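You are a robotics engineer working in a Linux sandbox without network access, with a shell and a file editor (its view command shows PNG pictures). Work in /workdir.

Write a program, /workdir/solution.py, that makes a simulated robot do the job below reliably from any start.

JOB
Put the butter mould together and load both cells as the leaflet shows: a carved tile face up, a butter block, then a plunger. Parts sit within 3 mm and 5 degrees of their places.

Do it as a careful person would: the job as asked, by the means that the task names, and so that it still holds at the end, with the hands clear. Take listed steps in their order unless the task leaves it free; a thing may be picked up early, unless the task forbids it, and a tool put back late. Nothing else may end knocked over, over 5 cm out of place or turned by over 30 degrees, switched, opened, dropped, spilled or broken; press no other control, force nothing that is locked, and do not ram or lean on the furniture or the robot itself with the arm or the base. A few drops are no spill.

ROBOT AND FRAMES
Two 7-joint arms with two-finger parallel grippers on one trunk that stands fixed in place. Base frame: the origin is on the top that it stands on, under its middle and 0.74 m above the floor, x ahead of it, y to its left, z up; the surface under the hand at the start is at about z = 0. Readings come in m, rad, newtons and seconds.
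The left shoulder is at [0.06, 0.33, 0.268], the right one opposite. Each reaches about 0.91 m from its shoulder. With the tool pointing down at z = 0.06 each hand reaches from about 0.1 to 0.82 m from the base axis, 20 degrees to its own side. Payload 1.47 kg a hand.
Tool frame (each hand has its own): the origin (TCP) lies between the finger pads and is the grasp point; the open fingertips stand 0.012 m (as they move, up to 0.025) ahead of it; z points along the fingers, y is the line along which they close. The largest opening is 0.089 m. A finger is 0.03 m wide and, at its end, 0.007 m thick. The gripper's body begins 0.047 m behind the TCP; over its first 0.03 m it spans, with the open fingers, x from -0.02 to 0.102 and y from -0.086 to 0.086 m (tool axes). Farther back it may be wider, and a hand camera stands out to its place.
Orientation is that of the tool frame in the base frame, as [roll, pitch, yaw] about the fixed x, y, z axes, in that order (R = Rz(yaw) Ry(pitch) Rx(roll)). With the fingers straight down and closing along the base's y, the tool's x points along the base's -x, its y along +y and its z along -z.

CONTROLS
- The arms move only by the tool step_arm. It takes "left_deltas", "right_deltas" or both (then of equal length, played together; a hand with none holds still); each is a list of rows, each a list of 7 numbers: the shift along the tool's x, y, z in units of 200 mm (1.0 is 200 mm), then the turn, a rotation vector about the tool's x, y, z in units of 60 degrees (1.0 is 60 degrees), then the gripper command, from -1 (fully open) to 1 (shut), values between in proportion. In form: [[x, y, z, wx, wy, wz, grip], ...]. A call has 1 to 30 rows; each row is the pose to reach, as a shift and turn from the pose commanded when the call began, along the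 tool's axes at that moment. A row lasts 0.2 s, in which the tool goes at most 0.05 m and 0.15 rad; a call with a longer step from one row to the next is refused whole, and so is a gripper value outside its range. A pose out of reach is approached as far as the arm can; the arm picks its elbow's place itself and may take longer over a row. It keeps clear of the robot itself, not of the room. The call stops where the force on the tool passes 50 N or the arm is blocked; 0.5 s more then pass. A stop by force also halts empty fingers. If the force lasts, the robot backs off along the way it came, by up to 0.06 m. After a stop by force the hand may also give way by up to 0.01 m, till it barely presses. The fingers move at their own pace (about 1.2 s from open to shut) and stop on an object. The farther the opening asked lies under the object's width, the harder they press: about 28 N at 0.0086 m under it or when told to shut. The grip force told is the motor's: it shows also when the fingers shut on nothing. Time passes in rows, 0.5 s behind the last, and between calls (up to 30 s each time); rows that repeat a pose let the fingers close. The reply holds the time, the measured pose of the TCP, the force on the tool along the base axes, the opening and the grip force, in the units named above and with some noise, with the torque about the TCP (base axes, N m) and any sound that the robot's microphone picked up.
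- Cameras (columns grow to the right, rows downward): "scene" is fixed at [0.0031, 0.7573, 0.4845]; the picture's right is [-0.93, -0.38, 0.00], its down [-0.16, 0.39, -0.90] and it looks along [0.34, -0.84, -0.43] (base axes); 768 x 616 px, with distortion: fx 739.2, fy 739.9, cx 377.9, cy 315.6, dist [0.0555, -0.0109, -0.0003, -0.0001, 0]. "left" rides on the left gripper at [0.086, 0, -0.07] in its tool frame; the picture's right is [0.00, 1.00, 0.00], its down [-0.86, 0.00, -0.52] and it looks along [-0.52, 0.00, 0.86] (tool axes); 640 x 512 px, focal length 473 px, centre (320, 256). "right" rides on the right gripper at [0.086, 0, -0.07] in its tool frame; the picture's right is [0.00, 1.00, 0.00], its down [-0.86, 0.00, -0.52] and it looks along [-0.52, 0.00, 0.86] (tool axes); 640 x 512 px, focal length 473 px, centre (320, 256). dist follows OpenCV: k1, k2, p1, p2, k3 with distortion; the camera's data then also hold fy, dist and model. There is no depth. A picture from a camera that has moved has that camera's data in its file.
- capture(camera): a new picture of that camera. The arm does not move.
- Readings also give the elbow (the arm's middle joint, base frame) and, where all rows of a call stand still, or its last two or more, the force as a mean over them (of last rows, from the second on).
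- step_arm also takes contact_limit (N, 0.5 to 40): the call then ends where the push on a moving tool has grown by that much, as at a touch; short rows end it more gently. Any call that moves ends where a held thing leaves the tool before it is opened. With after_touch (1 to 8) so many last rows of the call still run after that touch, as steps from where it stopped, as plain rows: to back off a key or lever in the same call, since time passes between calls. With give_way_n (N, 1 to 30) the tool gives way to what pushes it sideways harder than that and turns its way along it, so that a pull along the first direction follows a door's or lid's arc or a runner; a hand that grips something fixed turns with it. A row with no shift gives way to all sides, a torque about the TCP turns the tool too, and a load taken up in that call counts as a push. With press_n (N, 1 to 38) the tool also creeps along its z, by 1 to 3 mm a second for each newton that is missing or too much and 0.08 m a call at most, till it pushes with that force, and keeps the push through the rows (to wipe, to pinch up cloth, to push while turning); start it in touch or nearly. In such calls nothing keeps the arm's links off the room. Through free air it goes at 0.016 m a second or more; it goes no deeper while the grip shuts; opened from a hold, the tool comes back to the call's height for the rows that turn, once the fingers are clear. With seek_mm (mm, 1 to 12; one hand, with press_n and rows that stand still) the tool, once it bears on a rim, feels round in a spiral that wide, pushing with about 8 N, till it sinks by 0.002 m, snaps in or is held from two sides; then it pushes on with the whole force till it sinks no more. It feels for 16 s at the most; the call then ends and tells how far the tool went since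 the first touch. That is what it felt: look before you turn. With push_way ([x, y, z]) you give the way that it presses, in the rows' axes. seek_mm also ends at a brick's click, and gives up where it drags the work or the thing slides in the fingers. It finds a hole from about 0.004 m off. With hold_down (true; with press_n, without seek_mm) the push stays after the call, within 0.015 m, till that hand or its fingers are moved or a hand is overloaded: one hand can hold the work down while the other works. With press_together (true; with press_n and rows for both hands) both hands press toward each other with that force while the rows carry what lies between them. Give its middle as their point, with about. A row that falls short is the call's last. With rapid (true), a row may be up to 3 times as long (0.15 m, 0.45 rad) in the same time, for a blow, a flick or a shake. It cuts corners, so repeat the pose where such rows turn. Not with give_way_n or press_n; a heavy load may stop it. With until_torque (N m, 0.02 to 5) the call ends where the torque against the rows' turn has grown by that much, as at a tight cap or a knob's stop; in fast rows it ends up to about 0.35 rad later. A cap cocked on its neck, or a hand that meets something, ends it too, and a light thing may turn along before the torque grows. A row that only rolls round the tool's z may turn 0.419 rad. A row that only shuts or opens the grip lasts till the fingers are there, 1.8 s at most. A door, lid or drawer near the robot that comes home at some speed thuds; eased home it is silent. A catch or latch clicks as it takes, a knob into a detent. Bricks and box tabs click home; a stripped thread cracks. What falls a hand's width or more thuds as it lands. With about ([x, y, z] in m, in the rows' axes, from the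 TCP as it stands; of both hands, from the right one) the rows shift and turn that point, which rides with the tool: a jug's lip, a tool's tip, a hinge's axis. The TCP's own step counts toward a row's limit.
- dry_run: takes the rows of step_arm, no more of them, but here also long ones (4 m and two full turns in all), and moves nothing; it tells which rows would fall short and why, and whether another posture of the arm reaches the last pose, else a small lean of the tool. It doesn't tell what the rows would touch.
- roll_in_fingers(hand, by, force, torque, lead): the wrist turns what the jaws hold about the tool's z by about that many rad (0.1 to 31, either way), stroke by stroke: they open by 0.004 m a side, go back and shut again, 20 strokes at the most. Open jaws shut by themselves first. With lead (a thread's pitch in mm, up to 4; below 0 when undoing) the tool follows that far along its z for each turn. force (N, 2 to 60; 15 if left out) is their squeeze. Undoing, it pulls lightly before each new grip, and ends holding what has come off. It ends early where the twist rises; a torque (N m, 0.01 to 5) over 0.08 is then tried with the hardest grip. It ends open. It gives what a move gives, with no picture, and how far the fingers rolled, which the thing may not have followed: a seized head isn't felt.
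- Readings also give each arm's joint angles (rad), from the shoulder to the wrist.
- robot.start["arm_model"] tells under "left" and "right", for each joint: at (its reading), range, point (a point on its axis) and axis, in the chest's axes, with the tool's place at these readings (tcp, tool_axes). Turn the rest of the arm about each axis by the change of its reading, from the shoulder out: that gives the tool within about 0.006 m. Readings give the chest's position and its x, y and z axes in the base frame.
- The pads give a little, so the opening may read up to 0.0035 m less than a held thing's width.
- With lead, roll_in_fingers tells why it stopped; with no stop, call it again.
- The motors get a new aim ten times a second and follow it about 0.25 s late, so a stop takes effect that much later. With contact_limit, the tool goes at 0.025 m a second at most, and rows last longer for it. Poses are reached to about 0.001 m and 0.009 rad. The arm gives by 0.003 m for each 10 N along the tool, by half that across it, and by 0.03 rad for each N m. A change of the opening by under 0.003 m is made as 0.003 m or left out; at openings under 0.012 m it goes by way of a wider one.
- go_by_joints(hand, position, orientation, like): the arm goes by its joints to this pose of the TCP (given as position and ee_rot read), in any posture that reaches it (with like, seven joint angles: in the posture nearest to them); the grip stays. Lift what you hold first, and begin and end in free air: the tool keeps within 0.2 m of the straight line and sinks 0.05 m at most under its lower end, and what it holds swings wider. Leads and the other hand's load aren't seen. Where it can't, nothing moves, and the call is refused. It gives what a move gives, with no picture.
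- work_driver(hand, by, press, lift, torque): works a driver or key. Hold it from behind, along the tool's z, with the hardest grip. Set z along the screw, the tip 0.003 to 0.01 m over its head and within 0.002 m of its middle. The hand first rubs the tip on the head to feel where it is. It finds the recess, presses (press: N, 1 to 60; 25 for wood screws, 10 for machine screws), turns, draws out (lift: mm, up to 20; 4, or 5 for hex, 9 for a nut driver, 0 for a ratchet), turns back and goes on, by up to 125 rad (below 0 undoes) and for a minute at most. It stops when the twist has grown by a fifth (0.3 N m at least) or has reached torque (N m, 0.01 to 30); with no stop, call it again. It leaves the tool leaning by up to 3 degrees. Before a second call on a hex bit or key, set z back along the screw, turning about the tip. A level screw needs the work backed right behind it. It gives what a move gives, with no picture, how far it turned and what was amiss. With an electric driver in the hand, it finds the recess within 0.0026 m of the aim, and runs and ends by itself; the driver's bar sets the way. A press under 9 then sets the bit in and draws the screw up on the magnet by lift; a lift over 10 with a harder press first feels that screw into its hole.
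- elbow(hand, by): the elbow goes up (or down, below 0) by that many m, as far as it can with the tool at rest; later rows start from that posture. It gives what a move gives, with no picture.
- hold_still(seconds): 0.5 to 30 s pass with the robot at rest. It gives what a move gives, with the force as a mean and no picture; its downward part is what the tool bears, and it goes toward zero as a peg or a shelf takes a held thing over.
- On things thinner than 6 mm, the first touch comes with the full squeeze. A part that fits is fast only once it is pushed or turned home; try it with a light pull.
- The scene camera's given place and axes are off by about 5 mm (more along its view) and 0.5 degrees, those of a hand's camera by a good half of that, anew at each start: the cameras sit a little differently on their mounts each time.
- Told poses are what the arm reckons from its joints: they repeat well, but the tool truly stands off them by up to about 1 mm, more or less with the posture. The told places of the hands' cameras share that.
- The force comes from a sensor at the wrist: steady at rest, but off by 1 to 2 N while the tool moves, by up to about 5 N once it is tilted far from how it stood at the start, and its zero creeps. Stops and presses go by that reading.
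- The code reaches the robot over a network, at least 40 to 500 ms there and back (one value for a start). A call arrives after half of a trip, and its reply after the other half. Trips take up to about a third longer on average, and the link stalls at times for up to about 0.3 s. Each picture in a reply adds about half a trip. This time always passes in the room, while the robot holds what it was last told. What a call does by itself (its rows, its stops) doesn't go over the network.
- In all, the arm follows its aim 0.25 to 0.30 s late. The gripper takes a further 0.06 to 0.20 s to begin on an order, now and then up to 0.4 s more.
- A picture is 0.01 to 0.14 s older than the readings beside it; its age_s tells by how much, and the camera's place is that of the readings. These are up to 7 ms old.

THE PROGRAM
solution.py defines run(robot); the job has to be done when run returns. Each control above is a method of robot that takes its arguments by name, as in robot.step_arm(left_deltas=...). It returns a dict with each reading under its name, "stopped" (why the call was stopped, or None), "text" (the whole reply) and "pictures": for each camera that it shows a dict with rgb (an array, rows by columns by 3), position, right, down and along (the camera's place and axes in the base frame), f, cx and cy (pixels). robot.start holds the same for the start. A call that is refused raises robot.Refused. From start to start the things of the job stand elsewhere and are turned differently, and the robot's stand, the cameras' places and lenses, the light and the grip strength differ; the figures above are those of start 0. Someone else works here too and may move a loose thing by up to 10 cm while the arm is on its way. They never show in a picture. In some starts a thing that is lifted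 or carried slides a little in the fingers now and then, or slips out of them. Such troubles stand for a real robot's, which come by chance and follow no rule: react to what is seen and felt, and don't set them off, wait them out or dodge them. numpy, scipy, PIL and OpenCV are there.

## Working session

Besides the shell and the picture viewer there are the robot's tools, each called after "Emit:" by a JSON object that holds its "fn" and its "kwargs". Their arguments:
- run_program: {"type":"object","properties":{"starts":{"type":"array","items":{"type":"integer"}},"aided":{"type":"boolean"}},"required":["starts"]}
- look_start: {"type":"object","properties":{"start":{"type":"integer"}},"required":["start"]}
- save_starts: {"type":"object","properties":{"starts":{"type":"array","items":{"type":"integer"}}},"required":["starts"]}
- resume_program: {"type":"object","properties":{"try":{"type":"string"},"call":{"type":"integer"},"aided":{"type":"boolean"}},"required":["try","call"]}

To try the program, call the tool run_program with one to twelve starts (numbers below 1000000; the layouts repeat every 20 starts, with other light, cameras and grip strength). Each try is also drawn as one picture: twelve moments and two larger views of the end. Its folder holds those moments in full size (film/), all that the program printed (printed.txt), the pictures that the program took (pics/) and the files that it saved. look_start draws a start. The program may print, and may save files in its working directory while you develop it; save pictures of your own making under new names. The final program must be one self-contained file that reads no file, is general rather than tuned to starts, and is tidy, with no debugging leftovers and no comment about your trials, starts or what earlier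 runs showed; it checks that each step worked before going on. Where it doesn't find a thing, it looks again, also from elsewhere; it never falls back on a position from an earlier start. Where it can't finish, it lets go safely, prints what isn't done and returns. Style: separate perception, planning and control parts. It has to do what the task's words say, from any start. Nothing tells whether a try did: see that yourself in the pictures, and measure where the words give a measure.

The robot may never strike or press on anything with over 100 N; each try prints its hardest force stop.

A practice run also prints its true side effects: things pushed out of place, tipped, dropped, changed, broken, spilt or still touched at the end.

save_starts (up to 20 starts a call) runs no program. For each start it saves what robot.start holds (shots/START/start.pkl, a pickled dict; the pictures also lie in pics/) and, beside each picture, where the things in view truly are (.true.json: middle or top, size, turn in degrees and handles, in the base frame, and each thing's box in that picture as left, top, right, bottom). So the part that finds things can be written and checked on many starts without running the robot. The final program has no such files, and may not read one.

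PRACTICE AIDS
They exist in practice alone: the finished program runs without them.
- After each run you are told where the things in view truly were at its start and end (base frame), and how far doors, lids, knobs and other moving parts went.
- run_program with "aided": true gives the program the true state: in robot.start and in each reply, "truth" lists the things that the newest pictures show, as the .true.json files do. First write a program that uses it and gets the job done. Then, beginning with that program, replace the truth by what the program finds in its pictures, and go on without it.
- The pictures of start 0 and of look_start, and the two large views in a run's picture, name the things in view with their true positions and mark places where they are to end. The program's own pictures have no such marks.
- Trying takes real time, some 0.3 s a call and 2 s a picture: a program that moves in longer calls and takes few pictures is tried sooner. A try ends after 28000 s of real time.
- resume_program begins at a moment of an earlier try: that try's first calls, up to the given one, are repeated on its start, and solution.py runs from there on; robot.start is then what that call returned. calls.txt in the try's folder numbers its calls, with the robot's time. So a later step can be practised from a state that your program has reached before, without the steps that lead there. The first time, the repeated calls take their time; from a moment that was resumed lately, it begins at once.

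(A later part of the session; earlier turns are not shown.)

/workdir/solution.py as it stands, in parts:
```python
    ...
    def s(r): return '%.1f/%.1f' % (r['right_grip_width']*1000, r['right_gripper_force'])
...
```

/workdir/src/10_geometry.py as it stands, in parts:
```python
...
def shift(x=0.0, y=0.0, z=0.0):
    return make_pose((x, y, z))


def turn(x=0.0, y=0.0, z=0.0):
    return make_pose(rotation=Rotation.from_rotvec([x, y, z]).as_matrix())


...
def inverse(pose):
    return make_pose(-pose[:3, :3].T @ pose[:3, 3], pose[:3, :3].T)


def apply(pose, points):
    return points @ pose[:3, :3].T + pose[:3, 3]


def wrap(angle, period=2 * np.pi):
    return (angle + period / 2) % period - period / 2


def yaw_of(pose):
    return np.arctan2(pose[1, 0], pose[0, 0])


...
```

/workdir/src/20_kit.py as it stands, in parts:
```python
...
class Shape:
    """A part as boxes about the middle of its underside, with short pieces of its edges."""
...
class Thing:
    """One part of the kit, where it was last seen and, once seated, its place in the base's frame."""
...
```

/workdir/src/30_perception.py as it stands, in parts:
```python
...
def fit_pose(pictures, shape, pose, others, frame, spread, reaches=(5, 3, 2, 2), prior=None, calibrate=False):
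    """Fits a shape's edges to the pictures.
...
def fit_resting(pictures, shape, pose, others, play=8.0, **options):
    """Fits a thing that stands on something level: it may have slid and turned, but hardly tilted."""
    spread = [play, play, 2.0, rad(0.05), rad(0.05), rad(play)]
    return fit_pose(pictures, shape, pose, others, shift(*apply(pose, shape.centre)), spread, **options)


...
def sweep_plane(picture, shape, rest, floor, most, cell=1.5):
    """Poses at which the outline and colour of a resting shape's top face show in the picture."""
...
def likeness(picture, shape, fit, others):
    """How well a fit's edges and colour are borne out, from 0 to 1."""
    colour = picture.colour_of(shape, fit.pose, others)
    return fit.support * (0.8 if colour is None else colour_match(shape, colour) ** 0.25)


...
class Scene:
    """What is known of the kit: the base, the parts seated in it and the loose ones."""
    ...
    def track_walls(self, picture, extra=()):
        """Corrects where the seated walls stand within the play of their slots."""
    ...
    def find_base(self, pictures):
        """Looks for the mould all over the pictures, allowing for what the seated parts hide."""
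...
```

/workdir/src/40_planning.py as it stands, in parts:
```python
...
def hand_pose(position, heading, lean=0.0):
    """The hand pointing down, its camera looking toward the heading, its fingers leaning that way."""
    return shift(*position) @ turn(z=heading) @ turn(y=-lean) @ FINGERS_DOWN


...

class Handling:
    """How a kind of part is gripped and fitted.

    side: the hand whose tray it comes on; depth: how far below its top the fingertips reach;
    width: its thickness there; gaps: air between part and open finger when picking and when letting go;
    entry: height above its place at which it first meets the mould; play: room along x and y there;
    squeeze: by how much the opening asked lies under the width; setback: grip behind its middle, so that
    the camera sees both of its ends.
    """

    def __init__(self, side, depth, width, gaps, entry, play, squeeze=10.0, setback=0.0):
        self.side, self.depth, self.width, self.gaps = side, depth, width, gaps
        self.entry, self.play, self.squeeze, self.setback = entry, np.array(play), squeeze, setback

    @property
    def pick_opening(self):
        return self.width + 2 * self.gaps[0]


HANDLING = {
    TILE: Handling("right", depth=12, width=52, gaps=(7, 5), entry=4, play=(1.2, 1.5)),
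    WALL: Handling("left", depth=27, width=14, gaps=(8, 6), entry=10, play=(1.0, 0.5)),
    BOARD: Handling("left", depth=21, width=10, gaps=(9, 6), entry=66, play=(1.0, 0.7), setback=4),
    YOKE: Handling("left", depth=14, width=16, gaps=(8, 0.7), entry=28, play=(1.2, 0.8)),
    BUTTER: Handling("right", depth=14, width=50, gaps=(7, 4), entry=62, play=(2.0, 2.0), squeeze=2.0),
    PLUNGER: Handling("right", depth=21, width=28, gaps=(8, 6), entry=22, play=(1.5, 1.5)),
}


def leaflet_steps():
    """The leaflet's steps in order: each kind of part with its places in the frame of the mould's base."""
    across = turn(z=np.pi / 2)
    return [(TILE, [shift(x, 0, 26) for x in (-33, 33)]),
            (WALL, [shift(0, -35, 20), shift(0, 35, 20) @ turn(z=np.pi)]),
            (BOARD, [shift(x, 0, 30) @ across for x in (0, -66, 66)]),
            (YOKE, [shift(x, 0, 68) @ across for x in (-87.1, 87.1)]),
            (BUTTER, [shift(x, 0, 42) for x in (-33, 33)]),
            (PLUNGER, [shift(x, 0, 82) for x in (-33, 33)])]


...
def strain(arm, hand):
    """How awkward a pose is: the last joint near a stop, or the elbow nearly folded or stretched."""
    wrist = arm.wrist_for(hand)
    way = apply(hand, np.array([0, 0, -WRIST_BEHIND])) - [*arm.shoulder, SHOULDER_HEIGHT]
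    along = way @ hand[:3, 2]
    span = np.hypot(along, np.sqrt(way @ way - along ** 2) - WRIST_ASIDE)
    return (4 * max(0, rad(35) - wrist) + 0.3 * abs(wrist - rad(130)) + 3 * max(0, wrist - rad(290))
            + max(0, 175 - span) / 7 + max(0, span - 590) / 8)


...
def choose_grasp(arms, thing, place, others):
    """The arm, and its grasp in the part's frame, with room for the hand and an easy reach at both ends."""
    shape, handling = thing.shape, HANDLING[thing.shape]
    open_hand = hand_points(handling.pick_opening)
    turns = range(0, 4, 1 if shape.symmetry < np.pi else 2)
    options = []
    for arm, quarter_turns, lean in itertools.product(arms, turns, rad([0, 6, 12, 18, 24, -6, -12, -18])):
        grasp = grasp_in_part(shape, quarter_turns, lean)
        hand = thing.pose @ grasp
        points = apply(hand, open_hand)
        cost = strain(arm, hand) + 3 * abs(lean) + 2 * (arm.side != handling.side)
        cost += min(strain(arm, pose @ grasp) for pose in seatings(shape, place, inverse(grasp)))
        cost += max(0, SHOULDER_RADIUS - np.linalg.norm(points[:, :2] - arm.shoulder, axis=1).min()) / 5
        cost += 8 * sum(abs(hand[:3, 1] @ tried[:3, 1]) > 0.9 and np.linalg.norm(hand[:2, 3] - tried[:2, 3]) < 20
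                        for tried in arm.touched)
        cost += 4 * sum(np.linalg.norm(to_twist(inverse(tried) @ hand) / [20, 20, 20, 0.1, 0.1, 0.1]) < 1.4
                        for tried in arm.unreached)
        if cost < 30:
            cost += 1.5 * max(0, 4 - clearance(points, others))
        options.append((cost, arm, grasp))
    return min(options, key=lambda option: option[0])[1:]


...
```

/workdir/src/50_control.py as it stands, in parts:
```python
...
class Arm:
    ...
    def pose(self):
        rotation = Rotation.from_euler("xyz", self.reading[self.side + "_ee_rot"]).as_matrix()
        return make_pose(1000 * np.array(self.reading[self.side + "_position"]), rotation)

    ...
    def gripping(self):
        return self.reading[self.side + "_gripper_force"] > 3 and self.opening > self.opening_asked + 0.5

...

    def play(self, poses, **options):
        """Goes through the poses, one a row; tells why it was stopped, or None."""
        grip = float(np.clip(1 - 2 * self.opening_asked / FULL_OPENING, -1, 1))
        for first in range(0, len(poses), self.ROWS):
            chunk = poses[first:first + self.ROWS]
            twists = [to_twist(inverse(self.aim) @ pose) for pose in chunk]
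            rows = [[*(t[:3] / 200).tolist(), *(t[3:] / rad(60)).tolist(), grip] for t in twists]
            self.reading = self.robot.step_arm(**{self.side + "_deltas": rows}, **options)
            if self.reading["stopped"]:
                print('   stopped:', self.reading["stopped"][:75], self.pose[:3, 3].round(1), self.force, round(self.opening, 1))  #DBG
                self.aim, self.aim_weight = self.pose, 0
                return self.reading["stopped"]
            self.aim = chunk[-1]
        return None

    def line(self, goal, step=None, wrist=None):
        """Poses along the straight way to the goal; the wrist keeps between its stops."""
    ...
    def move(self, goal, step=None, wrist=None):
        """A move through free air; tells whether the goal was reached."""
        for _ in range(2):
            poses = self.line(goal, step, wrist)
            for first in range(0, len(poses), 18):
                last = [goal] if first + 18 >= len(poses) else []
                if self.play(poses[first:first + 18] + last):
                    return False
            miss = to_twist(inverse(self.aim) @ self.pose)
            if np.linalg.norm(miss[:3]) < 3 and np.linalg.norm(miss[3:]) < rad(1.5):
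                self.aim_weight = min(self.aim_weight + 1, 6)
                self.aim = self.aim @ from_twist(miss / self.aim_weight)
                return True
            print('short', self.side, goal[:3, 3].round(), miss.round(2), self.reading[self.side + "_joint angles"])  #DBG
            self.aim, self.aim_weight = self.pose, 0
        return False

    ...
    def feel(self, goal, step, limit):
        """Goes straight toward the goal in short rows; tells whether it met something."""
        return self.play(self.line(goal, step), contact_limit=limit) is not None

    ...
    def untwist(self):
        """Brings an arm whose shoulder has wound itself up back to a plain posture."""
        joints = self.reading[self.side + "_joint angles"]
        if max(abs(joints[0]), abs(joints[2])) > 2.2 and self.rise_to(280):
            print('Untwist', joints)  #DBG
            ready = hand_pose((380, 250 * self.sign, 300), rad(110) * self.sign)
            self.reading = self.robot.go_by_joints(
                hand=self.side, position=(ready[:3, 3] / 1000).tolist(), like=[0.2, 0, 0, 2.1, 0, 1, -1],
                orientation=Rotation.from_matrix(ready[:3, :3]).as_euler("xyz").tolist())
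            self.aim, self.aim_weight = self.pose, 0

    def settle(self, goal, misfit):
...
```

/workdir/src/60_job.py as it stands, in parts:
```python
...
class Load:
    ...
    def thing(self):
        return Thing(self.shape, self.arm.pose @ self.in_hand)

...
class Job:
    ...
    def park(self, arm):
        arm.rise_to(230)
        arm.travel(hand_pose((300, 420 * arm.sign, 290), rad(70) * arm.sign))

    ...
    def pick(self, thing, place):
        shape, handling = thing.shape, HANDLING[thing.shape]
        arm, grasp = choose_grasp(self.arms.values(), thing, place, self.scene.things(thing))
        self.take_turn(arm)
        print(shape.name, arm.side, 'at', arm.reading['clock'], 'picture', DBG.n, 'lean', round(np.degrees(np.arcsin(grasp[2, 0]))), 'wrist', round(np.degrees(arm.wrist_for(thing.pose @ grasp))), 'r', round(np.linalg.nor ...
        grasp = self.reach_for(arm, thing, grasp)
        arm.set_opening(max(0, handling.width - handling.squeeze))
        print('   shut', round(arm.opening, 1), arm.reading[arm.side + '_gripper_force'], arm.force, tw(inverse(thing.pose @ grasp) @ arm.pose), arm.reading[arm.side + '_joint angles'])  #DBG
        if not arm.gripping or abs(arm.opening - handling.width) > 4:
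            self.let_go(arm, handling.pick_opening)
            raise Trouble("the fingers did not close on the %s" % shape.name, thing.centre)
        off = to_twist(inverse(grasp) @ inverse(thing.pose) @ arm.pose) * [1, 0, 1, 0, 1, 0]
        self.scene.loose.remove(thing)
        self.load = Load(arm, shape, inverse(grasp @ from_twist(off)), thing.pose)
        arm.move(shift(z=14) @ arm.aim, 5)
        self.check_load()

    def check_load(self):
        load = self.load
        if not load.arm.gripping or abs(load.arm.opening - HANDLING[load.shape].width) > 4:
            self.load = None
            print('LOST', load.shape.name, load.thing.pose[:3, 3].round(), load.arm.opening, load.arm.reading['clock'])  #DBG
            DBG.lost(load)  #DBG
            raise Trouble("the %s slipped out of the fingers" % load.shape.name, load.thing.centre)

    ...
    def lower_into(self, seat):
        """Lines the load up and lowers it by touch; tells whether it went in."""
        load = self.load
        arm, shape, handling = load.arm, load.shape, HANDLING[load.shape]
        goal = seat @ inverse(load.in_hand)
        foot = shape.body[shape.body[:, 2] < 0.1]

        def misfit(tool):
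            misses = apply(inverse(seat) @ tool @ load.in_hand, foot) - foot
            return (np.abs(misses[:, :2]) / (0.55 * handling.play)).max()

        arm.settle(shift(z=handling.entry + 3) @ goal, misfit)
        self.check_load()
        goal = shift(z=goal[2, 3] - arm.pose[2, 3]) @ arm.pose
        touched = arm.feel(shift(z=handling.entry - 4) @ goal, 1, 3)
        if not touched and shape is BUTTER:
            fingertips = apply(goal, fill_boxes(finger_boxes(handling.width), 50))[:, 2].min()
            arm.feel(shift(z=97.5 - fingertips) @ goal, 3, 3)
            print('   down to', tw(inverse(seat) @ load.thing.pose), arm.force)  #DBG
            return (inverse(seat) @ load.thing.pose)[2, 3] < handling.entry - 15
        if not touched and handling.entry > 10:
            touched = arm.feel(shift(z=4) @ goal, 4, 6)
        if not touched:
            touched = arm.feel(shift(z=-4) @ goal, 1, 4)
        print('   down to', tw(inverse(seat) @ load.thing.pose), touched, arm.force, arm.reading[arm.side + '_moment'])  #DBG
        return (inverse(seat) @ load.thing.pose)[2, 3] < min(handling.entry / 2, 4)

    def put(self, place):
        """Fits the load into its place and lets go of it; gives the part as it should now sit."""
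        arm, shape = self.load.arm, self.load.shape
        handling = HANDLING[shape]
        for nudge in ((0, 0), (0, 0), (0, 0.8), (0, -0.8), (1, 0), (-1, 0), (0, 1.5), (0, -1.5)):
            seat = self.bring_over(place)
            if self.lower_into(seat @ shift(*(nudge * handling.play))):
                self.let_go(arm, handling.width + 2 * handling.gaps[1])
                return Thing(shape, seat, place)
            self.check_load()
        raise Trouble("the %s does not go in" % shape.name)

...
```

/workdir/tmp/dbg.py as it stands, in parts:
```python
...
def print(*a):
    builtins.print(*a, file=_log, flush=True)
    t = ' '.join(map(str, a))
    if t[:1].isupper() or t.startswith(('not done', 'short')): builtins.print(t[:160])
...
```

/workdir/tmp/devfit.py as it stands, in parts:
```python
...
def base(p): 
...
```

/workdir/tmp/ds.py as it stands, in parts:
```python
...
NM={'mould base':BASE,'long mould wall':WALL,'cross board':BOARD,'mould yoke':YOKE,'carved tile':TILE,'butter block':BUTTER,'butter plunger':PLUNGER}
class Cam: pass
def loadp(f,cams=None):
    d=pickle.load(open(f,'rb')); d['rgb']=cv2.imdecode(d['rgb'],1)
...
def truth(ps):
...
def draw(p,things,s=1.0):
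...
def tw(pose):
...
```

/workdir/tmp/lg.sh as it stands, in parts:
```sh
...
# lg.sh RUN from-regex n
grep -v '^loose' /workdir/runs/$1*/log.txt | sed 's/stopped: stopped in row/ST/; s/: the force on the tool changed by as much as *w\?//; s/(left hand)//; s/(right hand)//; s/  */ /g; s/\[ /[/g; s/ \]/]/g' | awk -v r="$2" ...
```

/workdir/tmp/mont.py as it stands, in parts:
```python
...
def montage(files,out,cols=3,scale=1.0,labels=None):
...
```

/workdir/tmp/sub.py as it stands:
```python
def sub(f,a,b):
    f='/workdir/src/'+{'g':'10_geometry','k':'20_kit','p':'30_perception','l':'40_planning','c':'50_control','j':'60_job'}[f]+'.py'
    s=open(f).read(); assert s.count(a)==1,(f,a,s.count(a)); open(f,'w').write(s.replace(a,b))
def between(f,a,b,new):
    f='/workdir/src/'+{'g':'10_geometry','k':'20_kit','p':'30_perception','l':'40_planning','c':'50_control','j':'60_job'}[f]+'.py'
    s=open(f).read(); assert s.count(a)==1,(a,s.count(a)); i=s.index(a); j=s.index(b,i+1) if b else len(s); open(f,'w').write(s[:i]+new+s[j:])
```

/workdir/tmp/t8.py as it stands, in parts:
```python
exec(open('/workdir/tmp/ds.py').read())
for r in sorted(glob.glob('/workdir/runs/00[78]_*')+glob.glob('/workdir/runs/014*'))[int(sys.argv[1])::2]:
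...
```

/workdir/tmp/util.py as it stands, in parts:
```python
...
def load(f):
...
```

```bash
cd /workdir; cat > tmp/edit1.py <<'E'
import sys; sys.path.insert(0,'/workdir/tmp')
from sub import *
between('l','class Handling:','def leaflet_steps','''class Handling:
    """How a kind of part is gripped and fitted.

    side: the hand whose tray it comes on; depth: how far below its top the fingertips reach;
    width: its thickness there; gaps: air between part and open finger when picking and when letting go;
    entry, home: heights above its place at which it first meets the mould, and under which it is safely in;
    play: room along x and y there; lowest: height of the TCP under which the fingers would meet the mould;
    press: how far under its place it is aimed; squeeze: by how much the opening asked lies under the width;
    setback: grip behind its middle, so that the camera sees both of its ends.
    """

    def __init__(self, side, depth, width, gaps, entry, home, play, lowest=0, press=4, squeeze=10, setback=0):
        self.side, self.depth, self.width, self.gaps = side, depth, width, gaps
        self.entry, self.home, self.play, self.lowest, self.press = entry, home, np.array(play), lowest, press
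        self.squeeze, self.setback = squeeze, setback

    @property
    def pick_opening(self):
        return self.width + 2 * self.gaps[0]


HANDLING = {
    TILE: Handling("right", depth=12, width=52, gaps=(5.5, 5), entry=4, home=2, play=(1.2, 1.5)),
    WALL: Handling("left", depth=27, width=14, gaps=(8, 6), entry=10, home=4, play=(1.0, 0.5)),
    BOARD: Handling("left", depth=21, width=10, gaps=(9, 6), entry=66, home=4, play=(1.0, 0.7), setback=4),
    YOKE: Handling("left", depth=11, width=16, gaps=(8, 0.7), entry=28, home=5.8, play=(1.2, 0.8), lowest=122),
    BUTTER: Handling("right", depth=14, width=50, gaps=(5.5, 4), entry=62, home=42, play=(1.0, 1.0), lowest=122,
                     squeeze=4.5),
    PLUNGER: Handling("right", depth=21, width=28, gaps=(8, 6), entry=22, home=4, play=(1.5, 1.5), press=0),
}


''')
sub('l','max(0, 175 - span) / 7','max(0, 166 - span) / 6')
sub('l','3 * abs(lean) + 2 * (arm.side != handling.side)','4 * abs(lean) + 12 * (arm.side != handling.side)')
sub('l','''    return min(options, key=lambda option: option[0])[1:]''','''    DBG.cost = min(option[0] for option in options)  #DBG
    return min(options, key=lambda option: option[0])[1:]''')
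sub('c','''_gripper_force"] > 3 and self.opening > self.opening_asked + 0.5''','''_gripper_force"] > 1.2 and self.opening > self.opening_asked + 0.2''')
sub('c','''            self.reading = self.robot.step_arm(**{self.side + "_deltas": rows}, **options)
            if self.reading["stopped"]:
                print('   stopped:', self.reading["stopped"][:75], self.pose[:3, 3].round(1), self.force, round(self.opening, 1))  #DBG
                self.aim, self.aim_weight = self.pose, 0
                return self.reading["stopped"]
            self.aim = chunk[-1]
        return None
''','''            if not self.call(self.robot.step_arm, **{self.side + "_deltas": rows}, **options):
                self.lose_aim()
                return False
            self.aim = chunk[-1]
        return True
''')
sub('c','''    def play(self, poses, **options):
        """Goes through the poses, one a row; tells why it was stopped, or None."""''','''    def call(self, control, **arguments):
        """Calls one of the robot's controls; tells whether it ran to its end."""
        try:
            self.reading = control(**arguments)
        except self.robot.Refused as refusal:
            print("Refused:", refusal)
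            return False
        if self.reading["stopped"]: print('   stopped:', self.reading["stopped"][:95], self.pose[:3, 3].round(1), self.force, round(self.opening, 1))  #DBG
        return not self.reading["stopped"]

    def lose_aim(self):
        self.aim, self.aim_weight = self.pose, 0

    def play(self, poses, **options):
        """Goes through the poses, one a row; tells whether it came to their end."""''')
sub('c','if self.play(poses[first:first + 18] + last):','if not self.play(poses[first:first + 18] + last):')
sub('c','''"_joint angles"])  #DBG
            self.aim, self.aim_weight = self.pose, 0''','''"_joint angles"])  #DBG
            self.lose_aim()''')
sub('c','return self.play(self.line(goal, step), contact_limit=limit) is not None','return not self.play(self.line(goal, step), contact_limit=limit)')
sub('c','''        self.aim, self.aim_weight = self.pose, 0
        return False

    def untwist''','''        self.lose_aim()
        return False

    def weigh(self):
        """Force and torque on the tool at rest."""
        self.play([self.aim] * 3)
        return self.force, np.array(self.reading[self.side + "_moment"])

    def untwist''')
sub('c','''            self.reading = self.robot.go_by_joints(
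                hand=self.side, position=(ready[:3, 3] / 1000).tolist(), like=[0.2, 0, 0, 2.1, 0, 1, -1],
                orientation=Rotation.from_matrix(ready[:3, :3]).as_euler("xyz").tolist())
            self.aim, self.aim_weight = self.pose, 0
''','''            self.call(self.robot.go_by_joints, hand=self.side, position=(ready[:3, 3] / 1000).tolist(),
                      orientation=Rotation.from_matrix(ready[:3, :3]).as_euler("xyz").tolist(),
                      like=[0.2, 0, 0, 2.1, 0, 1, -1])
            self.lose_aim()
''')
between('j','''        touched = arm.feel(shift(z=handling.entry - 4) @ goal, 1, 3)''','    def put(self, place)','''        free = arm.weigh()

        def stops_before(height, step, limit):
            target = shift(z=max(height, handling.lowest - goal[2, 3])) @ goal
            return arm.aim[2, 3] - target[2, 3] > step and arm.feel(target, step, limit)

        def bears():
            force, torque = (now - before for now, before in zip(arm.weigh(), free))
            print('   bears', force.round(2), torque.round(3))  #DBG
            return force[2] > 1.5 or np.linalg.norm(torque) > 0.1

        if not (stops_before(handling.entry - 4, 1, 3) or bears() or stops_before(4, 3, 5)):
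            stops_before(-handling.press, 1, 4)
        print('   down to', tw(inverse(seat) @ load.thing.pose), arm.force, arm.reading[arm.side + '_moment'])  #DBG
        return (inverse(seat) @ load.thing.pose)[2, 3] < handling.home

''')
sub('j','hand_pose((300, 420 * arm.sign, 290)','hand_pose((300, 480 * arm.sign, 290)')
sub('j','if not arm.gripping or abs(arm.opening - handling.width) > 4:','if not arm.gripping or abs(arm.opening - handling.width) > 5:')
sub('j','HANDLING[load.shape].width) > 4:','HANDLING[load.shape].width) > 5:')
sub('j',"'lean', round(","'cost', round(DBG.cost, 1), 'lean', round(")
E
python3 tmp/edit1.py; sed -i 's/^class Cam: pass/class Cam: pass\nDBG=Cam()/' tmp/ds.py; cat tmp/x_reach.py | head -30; ls shots; head -c 700 shots/0/pics/*scene*.true.json; grep -n "" runs/014_start11/log.txt | tail -22 | cut -c1-140
```

```text
def run(robot):
    job = Job(robot); arm = job.arms['left']
    job.park(job.arms['right'])
    arm.travel(hand_pose((350, 250, 180), rad(170)))
    print('Joints', arm.reading['left_joint angles'])
    first = True
    for r in (130, 150, 170, 190, 210):
        for z in (35, 80):
            for rel in (0, 45):
                out = []
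                for lean in (0, 8, 15, 22):
                    az = rad(-10); pos = np.r_[arm.shoulder + r * np.array([np.cos(az), np.sin(az)]), z]
                    g = hand_pose(pos, az + np.pi - rad(rel), rad(lean))
                    poses = [shift(z=160 - z) @ g, shift(z=40) @ g, g]
                    rows = [[*(t[:3] / 200).tolist(), *(t[3:] / rad(60)).tolist(), 0.0] for t in (to_twist(inverse(arm.aim) @ p) for p in poses)]
                    t0 = time.time()
                    d = robot.dry_run(left_deltas=rows)
                    if first: print('Keys', list(d)); first = False
                    print(r, z, rel, lean, round(time.time() - t0, 1), d['text'].replace('\n', ' / '))
0
1
10
11
12
13
14
15
16
17
18
19
2
3
4
5
6
7
8
9
{"time_s": 0.0, "things": [{"name": "mould base", "centre": [0.394, -0.105, 0.015], "size": [0.25, 0.14, 0.03], "yaw": 12.0, "tilt": 0, "foot_top_z": [0.0, 0.03], "box": [245, 298, 438, 371]}, {"name": "long mould wall", "centre": [0.403, 0.256, 0.042], "size": [0.21, 0.014, 0.076], "yaw": -68.0, "tilt": 0, "foot_top_z": [0.004, 0.08], "box": [150, 372, 221, 561]}, {"name": "long mould wall", "centre": [0.357, 0.237, 0.042], "size": [0.21, 0.014, 0.076], "yaw": 112.0, "tilt": 0, "foot_top_z": [0.004, 0.08], "box": [208, 372, 264, 561]}, {"name": "cross board", "centre": [0.272, 0.192, 0.041], "size": [0.01, 0.062, 0.074], "yaw": -68.0, "tilt": 0, "foot_top_z": [0.004, 0.078], "box": [302, 41348:   wall [-0.07 -0.01  0.   -0.23  0.05 -0.  ] 0.01 38
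349:   wall [ 0.23  0.01  0.    0.18 -0.05  0.02] 0.09 61
350:short left [323. 122. 117.] [-1.65 -1.45 -3.29  0.    0.01  0.01] [0.262, 0.14, 0.593, 2.229, -0.332, 1.344, -0.293]
351:   settled 13 15.69
352:   stopped: stopped in row 3 (left hand): the force on the tool changed by as much as w [322.4 122.4 116.4] [3.4 1.2 0. ] 15.9
353:   down to [ 1.86 -0.76 15.11  0.48 -0.06  0.02] True [3.4 1.2 0. ] [-0.01, 0.02, 0.02]
354:   stopped: stopped in row 5 (left hand): the force on the tool changed by as much as w [315.2  99.9 156.9] [0.2 0.1 0. ] 15.9
355:   held tight [-0.03  0.2  -1.84 -0.    0.    0.08] 0.25 0.34 55 
356:   held wide  [ 0.97 -0.13 -2.46  0.02 18.05 -0.07] 0.8 0.7 22 *
357:   base [ 0.2   7.73  0.21  0.   -0.    0.55] 0.71 24
358:   wall [ 0.04  0.   -0.   -0.36  0.04 -0.02] 0.03 57
359:   wall [ 0.11 -0.02  0.    0.32 -0.04  0.07] 0.13 121
360:   stopped: stopped in row 11 (left hand): the force on the tool changed by as much as  [315.5 111.8 129.1] [1.  0.6 0.1] 15.9
361:   held tight [ 0.05  0.03 -4.25  0.01  0.    0.01] 1.0 1.0 19 *
362:   held wide  [-0.66  0.03 -2.76 -0.    4.64  0.01] 1.0 1.0 28 
363:   base [-0.39 -0.1  -0.17 -0.    0.    5.46] 0.08 24
364:Trying again: the mould is not where it was seen
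365:   stopped: stopped in row 8 (left hand): the force on the tool changed by as much as w [206.9 469.   46.3] [-0.1  0.3 -0.7] 15.9
366:find base 0.42
367:find base 0.47
368:find base 0.61
369:not done: the mould is not to be found
```

```bash
cd /workdir; sed -n '300,349p' runs/014_start11/log.txt | sed 's/stopped: stopped in row/ST/; s/: the force on the tool changed by as much as *w\?//; s/(left hand)//; s/  */ /g' | cut -c1-130; ls runs/014_start11/p*.pkl | tail -1; python3 - <<'E'
import sys; sys.path.insert(0,'tmp')
from ds import *
for f in sorted(glob.glob('runs/014_start11/p*.pkl'))[-12:]:
    p=loadp(f); b=[t for t in truth([p]) if t.shape is BASE]; e=[x for x in p.d['things'] if x[0]=='base'][0][1]
    print(f[-8:],p.d['tag'],b and (b[0].pose[:2,3],round(np.degrees(yaw_of(b[0].pose)))), e[:2,3], round(np.degrees(yaw_of(e)),1))
E
```

```text
 wall [-0.6 -0.17 -0.01 0.17 -0. 0.01] 0.18 55
 settled 0 0.86
 ST 8 [310.2 98.8 142.4] [-0.3 -0.4 0.9] 15.9
 down to [ 0.55 -0.65 26.09 -0.3 -0.12 -0.11] True [-0.3 -0.4 0.9] [0.02, 0.01, -0.01]
 held tight [ 0.13 0.1 -0.13 -0. 0.07 -0.02] 0.86 0.93 59 *
 held wide [ 0.22 0.1 -0.24 -0.01 0.17 -0.02] 0.86 0.93 59 
 base [ 0.03 -0.22 -0.1 -0. 0. -0.02] 0.97 50
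 wall [ 0.03 0.28 0.03 -0.34 -0. 0.11] 0.44 60
 wall [-0.73 -0.14 -0.01 0.12 -0. 0. ] 0.24 50
 settled 1 0.98
 ST 7 [310.4 99. 142.9] [-1. -0.4 0.4] 15.9
 down to [ 0.36 -0.46 27.02 0.09 0.15 -0.02] True [-1. -0.4 0.4] [0.03, 0.04, -0.03]
 held tight [ 0.04 0.01 -0.04 0. 0.03 -0. ] 0.85 0.91 59 *
 held wide [ 0.11 0.01 -0.13 -0. 0.1 -0. ] 0.85 0.92 59 
 base [-0.07 -0.05 0.06 0. -0. 0.04] 0.98 42
 wall [-0.48 0.02 0. -0.03 0. 0.02] 0.14 61
 wall [-0.76 -0.03 -0.03 0. -0. 0. ] 0.48 49
 settled 2 0.93
 ST 5 [312.1 100.2 124.5] [ 0.3 -1.3 0.7] 15.9
 down to [ 0.58 0.56 9.21 0.2 0.01 -0.09] True [ 0.3 -1.3 0.7] [-0.02, -0.06, 0.01]
 held tight [-0.01 0.01 -0.01 -0. 0.11 -0. ] 0.83 0.88 59 *
 held wide [ 0.12 0.01 -0.18 -0.01 0.26 0. ] 0.81 0.85 59 
 base [ 0.07 0.5 -0.08 -0. 0. -0.1 ] 0.94 31
 wall [ 0.38 0.04 -0. -0.05 0. 0.02] 0.04 65
 wall [-0.41 -0.03 -0. 0.02 -0. -0.01] 0.13 59
 settled 12 1.48
 ST 4 [310.5 101.4 143.1] [-0.7 -0.5 0.7] 15.9
 down to [ 0.32 -0.67 28.23 -0.19 0.07 -0.07] True [-0.7 -0.5 0.7] [0.05, 0.05, -0.03]
 held tight [-0.08 0. 0.05 0.01 0.2 0.04] 0.85 0.92 59 
 held wide [ 0.08 -0. -0.17 -0. 0.43 0.05] 0.87 0.93 59 *
 base [ 0.23 -0.78 0.05 0. -0. 0.24] 1.0 40
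 wall [ 0.12 0.06 0. -0.06 0.01 0.01] 0.05 66
 wall [-0.39 -0.04 -0. 0.03 -0. -0.01] 0.1 54
 settled 13 3.81
 ST 7 [313.4 102.7 134.5] [ 0.7 -1.4 1. ] 15.9
 down to [ 1.06 -0.4 21.39 -0.04 -0.02 0.23] True [ 0.7 -1.4 1. ] [0.03, -0.05, 0.02]
 held tight [-0.15 -0.01 0.14 0.01 0.13 -0.04] 0.87 0.94 59 
 held wide [-0.06 -0.01 0.02 0.01 0.25 -0.03] 0.87 0.94 59 *
 base [-0.11 -0.35 -0.04 -0. 0. 0.22] 0.8 30
 wall [ 0.37 -0. 0. -0.04 0.02 -0.02] 0.03 52
 wall [ 0.03 -0.05 0. 0.08 -0.02 0.02] 0.05 37
short left [315. 112. 133.] [ 0.81 -0.58 -4.11 -0. 0.01 0. ] [0.223, -0.108, 0.564, 2.395, -0.096, 1.122, -0.436]
 settled 13 6.3
 ST 3 [314.1 112.6 131.1] [0.4 0.1 0.4] 15.9
 down to [-0.15 -0.74 20.67 0.2 0.14 0.07] True [0.4 0.1 0.4] [0.05, 0.07, 0.04]
 held tight [ 0.6 0.06 -1.74 0. -0.15 0.05] 0.48 0.57 59 
 held wide [-1.27 0. -1.28 -0.01 14.87 0.14] 0.97 0.99 57 *
 base [-0.15 0.8 0.06 0. -0. -0.24] 0.93 29
 wall [-0.07 -0.01 0. -0.23 0.05 -0. ] 0.01 38
 wall [ 0.23 0.01 0. 0.18 -0.05 0.02] 0.09 61
runs/014_start11/p085.pkl
p074.pkl over (array([224.,  73.]), -159) [224.32  73.78] 20.9
p075.pkl over (array([224.,  73.]), -159) [224.36  73.35] 20.9
p076.pkl over (array([224.,  73.]), -159) [224.46  73.16] 21.0
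p077.pkl over (array([224.,  73.]), -159) [224.42  73.09] 21.1
p078.pkl over (array([224.,  73.]), -159) [224.3   73.58] 21.3
p079.pkl over (array([224.,  73.]), -159) [224.8   72.95] 22.0
p080.pkl over (array([224.,  73.]), -159) [224.82  72.6 ] 23.2
p081.pkl over (array([224.,  73.]), -159) [224.38  73.24] 24.9
p082.pkl over (array([224.,  73.]), -159) [221.67  79.53] 29.5
p083.pkl view (array([224.,  73.]), -159) [221.67  79.53] 29.5
p084.pkl view (array([224.,  73.]), -159) [221.67  79.53] 29.5
p085.pkl view (array([224.,  73.]), -159) [221.67  79.53] 29.5
```

```bash
cd /workdir; cat >> tmp/ds.py <<'E'
SH={s.name:s for s in KIT}
def believed(p):
    return [Thing(SH[n],pose) for n,pose,_ in p.d['things']]+([Thing(SH[p.d['load'][0]],p.tool@p.d['load'][1])] if p.d.get('load') else [])
E
cat > tmp/ov.py <<'E'
import sys; sys.path.insert(0,'/workdir/tmp')
from ds import *
from mont import montage
r=glob.glob('/workdir/runs/'+sys.argv[1]+'*')[0]; out=[];lab=[]
for k,n in enumerate(sys.argv[4:]):
    p=loadp(f'{r}/p{int(n):03d}.pkl'); Image.fromarray(draw(p,believed(p),1.5)).save(f'/workdir/tmp/e{k}.png'); out.append(f'/workdir/tmp/e{k}.png'); lab.append(n+' '+p.d['tag'])
montage(out,'/workdir/tmp/m1.png',int(sys.argv[2]),float(sys.argv[3]),lab)
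E
python3 tmp/ov.py 014_start11 2 1.0 75 78
```

```text
(no output)
```

View /workdir/tmp/m1.png

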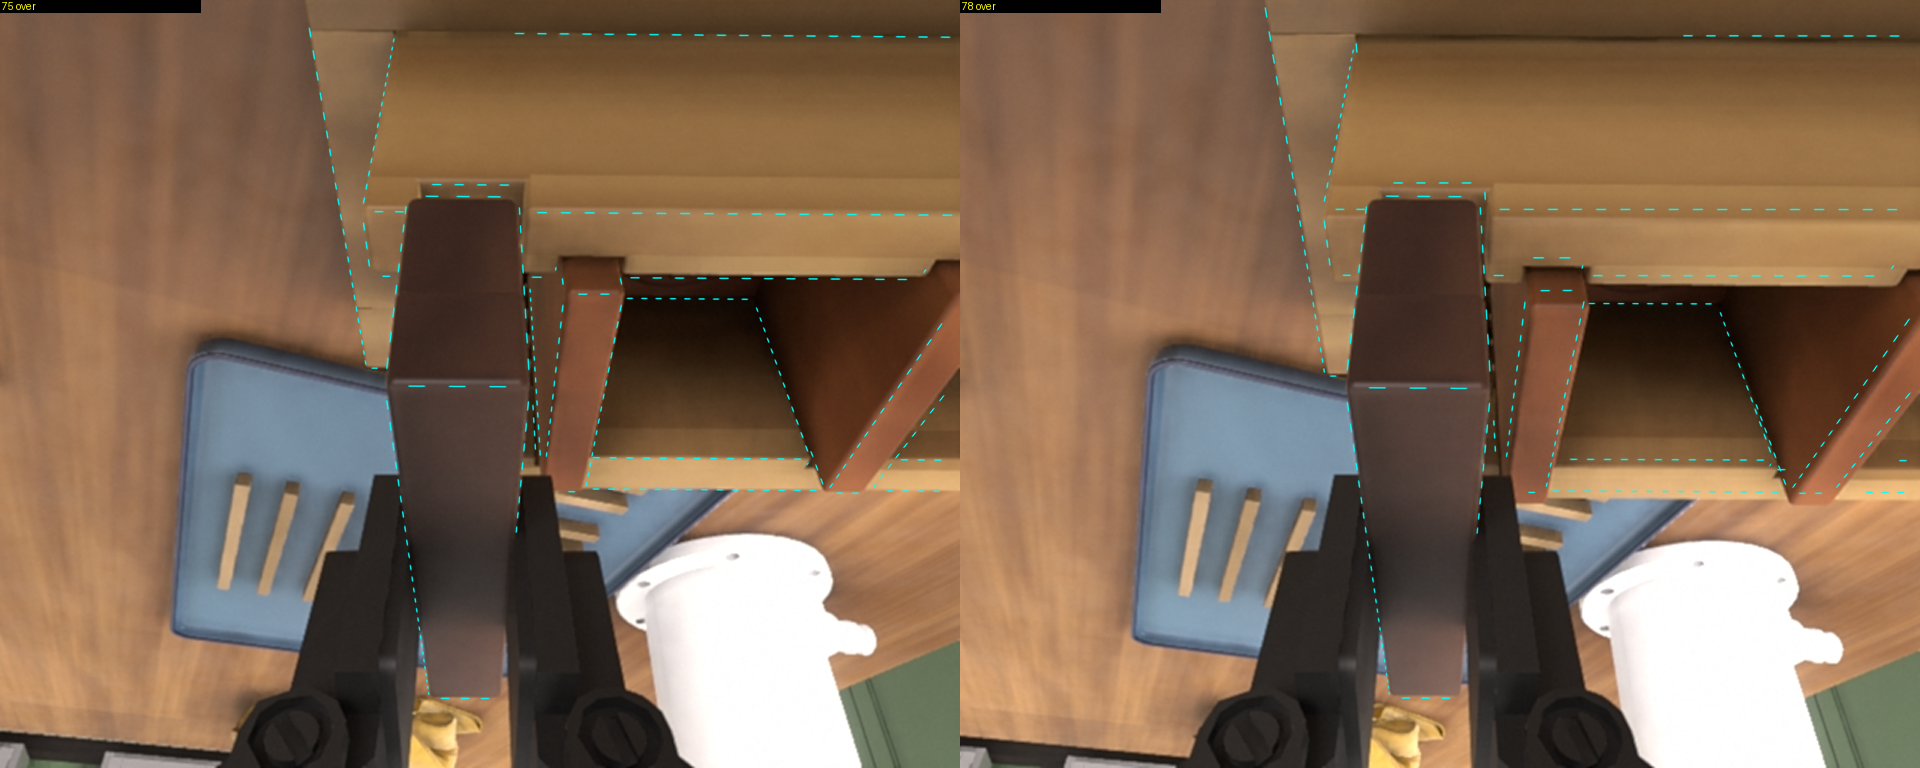

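```bash
cd /workdir; cat > tmp/edit2.py <<'E'
import sys; sys.path.insert(0,'/workdir/tmp')
from sub import *
between('p','    def move_base(self, pose):','    def track_walls','''    def mould(self):
        """The base or, once the walls hide much of it, base and frame as one shape; and the other seated parts."""
        frame = [thing for thing in self.seated if thing.shape in (WALL, BOARD, YOKE)]
        if len(frame) < 2:
            return BASE, self.seated
        boxes = [BASE.boxes] + [np.sort(apply(thing.place, thing.shape.boxes), axis=1).round(2) for thing in frame]
        return (Shape("mould", np.vstack(boxes), np.pi, BASE.colour, rounding=0.7, spacing=5.0),
                [thing for thing in self.seated if thing not in frame])

    def same_way_round(self, pose):
        """Of the base's two like ends, each keeps its name."""
        turned = self.base and abs(wrap(yaw_of(pose) - yaw_of(self.base.pose))) > np.pi / 2
        return pose @ turn(z=np.pi) if turned else pose

    def move_base(self, pose):
        """Moves the base with all that is in it."""
        change = self.same_way_round(pose) @ inverse(self.base.pose)
        for thing in [self.base, *self.seated]:
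            thing.pose = change @ thing.pose

    def track_base(self, picture, extra=()):
        """Corrects the mould's pose by a picture; tells whether the picture shows it about there."""
        shape, contents = self.mould()
        level = shift(*self.base.pose[:2, 3]) @ turn(z=yaw_of(self.base.pose))
        spread = [3, 3, 0.5, rad(0.03), rad(0.03), rad(2)]
        fit = fit_pose([picture], shape, level, [*contents, *extra], level, spread, (8, 5, 3, 2, 2))
        print('   base', tw(inverse(self.base.pose) @ fit.pose), round(fit.support, 2), fit.count)  #DBG
        if fit.support > 0.5:
            self.move_base(fit.pose)
        return fit.support > 0.5

''')
between('p','    def find_base(self, pictures):','    def find_loose','''    def find_base(self, pictures):
        """Looks for the mould all over the pictures, by its base and by its walls."""
        shape, contents = self.mould()
        fits = []
        for picture in pictures:
            poses = sweep_plane(picture, BASE, np.eye(4), 0.0, 6)
            if shape is not BASE:
                place = next(thing.place for thing in self.seated if thing.shape is WALL)
                poses += [pose @ inverse(place) for pose in sweep_plane(picture, WALL, np.eye(4), place[2, 3], 4)]
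            for pose in [*map(self.same_way_round, poses), *([self.base.pose] if self.base else [])]:
                hiding = [Thing(t.shape, pose @ inverse(self.base.pose) @ t.pose) for t in contents]
                fit = fit_resting([picture], shape, pose, hiding, reaches=(7, 5, 3, 2))
                if fit.count > 0.15 * len(BASE.points):
                    fits.append((likeness(picture, BASE, fit, hiding) if shape is BASE else fit.support, fit.pose))
        score, pose = max(fits, key=lambda entry: entry[0], default=(0, None))
        print('find base', np.sort([f[0] for f in fits])[::-1].round(2))  #DBG
        if score > 0.62:
            self.base = self.base or Thing(BASE, pose)
            self.move_base(pose)
        return score > 0.62

''')
E
python3 tmp/edit2.py
cat >> tmp/ds.py <<'E'
def scene_of(p):
    s=Scene(); places=[(sh,pl) for sh,pls in leaflet_steps() for pl in pls]
    for n,pose,seated in p.d['things']:
        t=Thing(SH[n],pose.copy())
        if n=='base': s.base=t
        elif seated:
            t.place=min((pl for sh,pl in places if sh is t.shape),key=lambda pl:np.linalg.norm((s.base.pose@pl)[:3,3]-pose[:3,3])); s.seated.append(t)
        else: s.loose.append(t)
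    return s
E
cat > tmp/t9.py <<'E'
import sys; sys.path.insert(0,'/workdir/tmp')
from ds import *
import builtins
r=glob.glob('/workdir/runs/'+sys.argv[1]+'*')[0]; ref=None
L=[]
def print(*a): L.append(a)
import ds; ds.print=print
for f in sorted(glob.glob(r+'/p*.pkl')):
    p=loadp(f)
    if not p.d.get('things'): continue
    s=scene_of(p)
    if sum(t.shape is WALL for t in s.seated)<2:
        ref=s.base.pose.copy(); continue
    if p.d['tag'] not in('over','check','view'): continue
    s.move_base(ref)
    for t in s.seated: t.pose=ref@t.place
    L.clear(); t0=time.time()
    if p.d['tag']=='view':
        s.find_base([p]); builtins.print(f[-7:-4],'view',L[0][1][:7],tw(inverse(ref)@s.base.pose),round(time.time()-t0,1)); continue
    extra=[]
    if p.d['load']:
        sh=SH[p.d['load'][0]]; extra=[Thing(sh,p.tool@p.d['load'][1])]
    s.track_base(p,extra); s.track_walls(p,extra)
    builtins.print(f[-7:-4],p.d['tag'],(p.d['load'] or ' ')[0][-4:],*[x for l in L for x in (l[1][[0,1,2,5]] if 'base' in l[0] else l[1][[0,1,3]],l[2],l[3])],round(time.time()-t0,1))
E
python3 tmp/t9.py 014_start11 | cut -c1-150 | awk 'NR%2==0 || /view/'
```

```text
034 over oard [-0.37 -0.1   0.1   0.1 ] 0.93 304 [0.1  0.01 0.06] 0.98 101 [ 0.17  0.04 -0.03] 0.97 221 0.1
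036 over oard [-0.33 -0.17 -0.16  0.15] 0.91 291 [0.28 0.01 0.09] 0.97 101 [ 0.24  0.1  -0.06] 0.98 207 0.1
040 over oard [0.01 0.02 0.36 0.25] 0.88 241 [0.04 0.01 0.08] 0.93 80 [ 0.35  0.09 -0.03] 0.87 134 0.1
042 over oard [ 0.67 -0.07  0.42  0.23] 0.9 219 [ 0.1  -0.01  0.1 ] 0.93 79 [ 0.33  0.12 -0.06] 0.9 115 0.1
044 over oard [ 0.43 -0.04  0.31  0.19] 0.89 228 [ 0.1  -0.    0.08] 0.92 80 [ 0.45  0.14 -0.06] 0.86 121 0.1
046 over oard [0.47 0.17 0.16 0.18] 0.86 224 [0.08 0.07 0.04] 0.96 79 [ 0.43  0.19 -0.1 ] 0.88 121 0.1
048 check   [0.54 0.28 0.26 0.14] 0.79 237 [ 0.15 -0.    0.11] 0.9 81 [0.66 0.05 0.01] 0.81 141 0.1
052 over oard [ 0.55 -0.38 -0.13  0.16] 0.78 227 [ 0.1   0.06 -0.05] 0.99 81 [ 0.67 -0.12  0.15] 0.96 93 0.1
054 over oard [ 0.37 -0.21 -0.43  0.18] 0.8 236 [ 0.09  0.09 -0.08] 0.97 81 [ 0.46 -0.13  0.18] 0.98 108 0.1
058 over yoke [ 0.12 -0.06  0.37 -0.05] 0.86 169 [0.53 0.07 0.02] 0.93 62 [-0.08 -0.09  0.15] 1.0 64 0.1
060 over yoke [ 0.17 -0.08  0.44 -0.05] 0.79 170 [0.11 0.04 0.02] 0.85 61 [-0.64 -0.13  0.1 ] 0.96 51 0.1
062 over yoke [ 0.07 -0.71  0.49 -0.19] 0.84 167 [ 0.67  0.09 -0.01] 0.94 60 [-1.02 -0.07  0.06] 0.96 48 0.1
064 over yoke [ 0.25 -0.35  0.47 -0.32] 0.75 168 [ 0.52  0.13 -0.05] 0.88 60 [-0.86 -0.16  0.17] 0.96 48 0.1
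066 view [0.88 0.88 0.88 0.87 0.59 0.46 0.36] [ 0.98 -0.01  0.45 -0.01  0.01 -0.08] 1.3
070 over yoke [ 0.43 -0.33  0.43 -0.25] 0.72 169 [ 0.37  0.33 -0.37] 0.82 57 [-1.03 -0.36  0.5 ] 0.62 48 0.1
074 over yoke [ 0.69 -0.29 -0.02  0.14] 0.78 221 [-0.5   0.17 -0.22] 0.43 62 [ 0.19 -0.12  0.14] 0.16 53 0.1
076 over yoke [ 0.81 -0.48 -0.06  0.  ] 0.76 213 [ 0.49 -0.04  0.03] 0.1 64 [0.08 0.   0.01] 0.13 44 0.1
078 over yoke [ 1.01  0.07 -0.   -0.05] 0.75 213 [-0.21 -0.   -0.06] 0.03 54 [ 0.2  -0.17 -0.01] 0.04 41 0.1
080 over yoke [ 0.39 -2.19  0.53  1.21] 0.48 198 [ 0.11  0.01 -0.1 ] 0.02 36 [ 0.05 -0.01 -0.15] 0.03 37 0.1
082 over yoke [ 2.25 -0.59 -0.14 14.45] 0.4 72 [ 0.05  0.01 -0.  ] 0.0 0 [-1.09 -0.65  0.  ] 0.0 0 0.1
083 view [0.83 0.82 0.82 0.52 0.39 0.34 0.31] [-0.06  0.47  0.41 -0.   -0.01  0.  ] 1.6
084 view [0.82 0.82 0.58 0.48 0.46 0.41 0.39] [ 0.44  0.37  1.56 -0.02 -0.   -0.04] 1.4
085 view [0.74 0.74 0.49 0.46 0.45 0.45 0.43] [-0.51  0.38  1.31 -0.   -0.   -0.09] 1.4
```

```bash
cd /workdir; cat > tmp/t10.py <<'E'
import sys; sys.path.insert(0,'/workdir/tmp')
from ds import *
r=glob.glob('/workdir/runs/'+sys.argv[1]+'*')[0]
p=loadp(f'{r}/p{int(sys.argv[2]):03d}.pkl'); s=scene_of(p)
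for t in s.seated: t.pose=s.base.pose@t.place
extra=[Thing(SH[p.d['load'][0]],p.tool@p.d['load'][1])] if p.d['load'] else []
s.track_base(p,extra)
sh,c=s.mould()
a=draw(p,[Thing(sh,s.base.pose)]+c+extra,2)
s.track_walls(p,extra)
Image.fromarray(a).save('/workdir/tmp/m1.png'); print(p.d.get('age_s'))
E
python3 tmp/t10.py 014_start11 78
```

```text
   base [ 1.05 -0.01  0.06  0.   -0.    0.06] 0.74 213
   wall [-0.16  0.06  0.   -0.06  0.01  0.02] 0.06 67
   wall [ 0.59  0.07 -0.   -0.04  0.   -0.  ] 0.11 50
0.025
```

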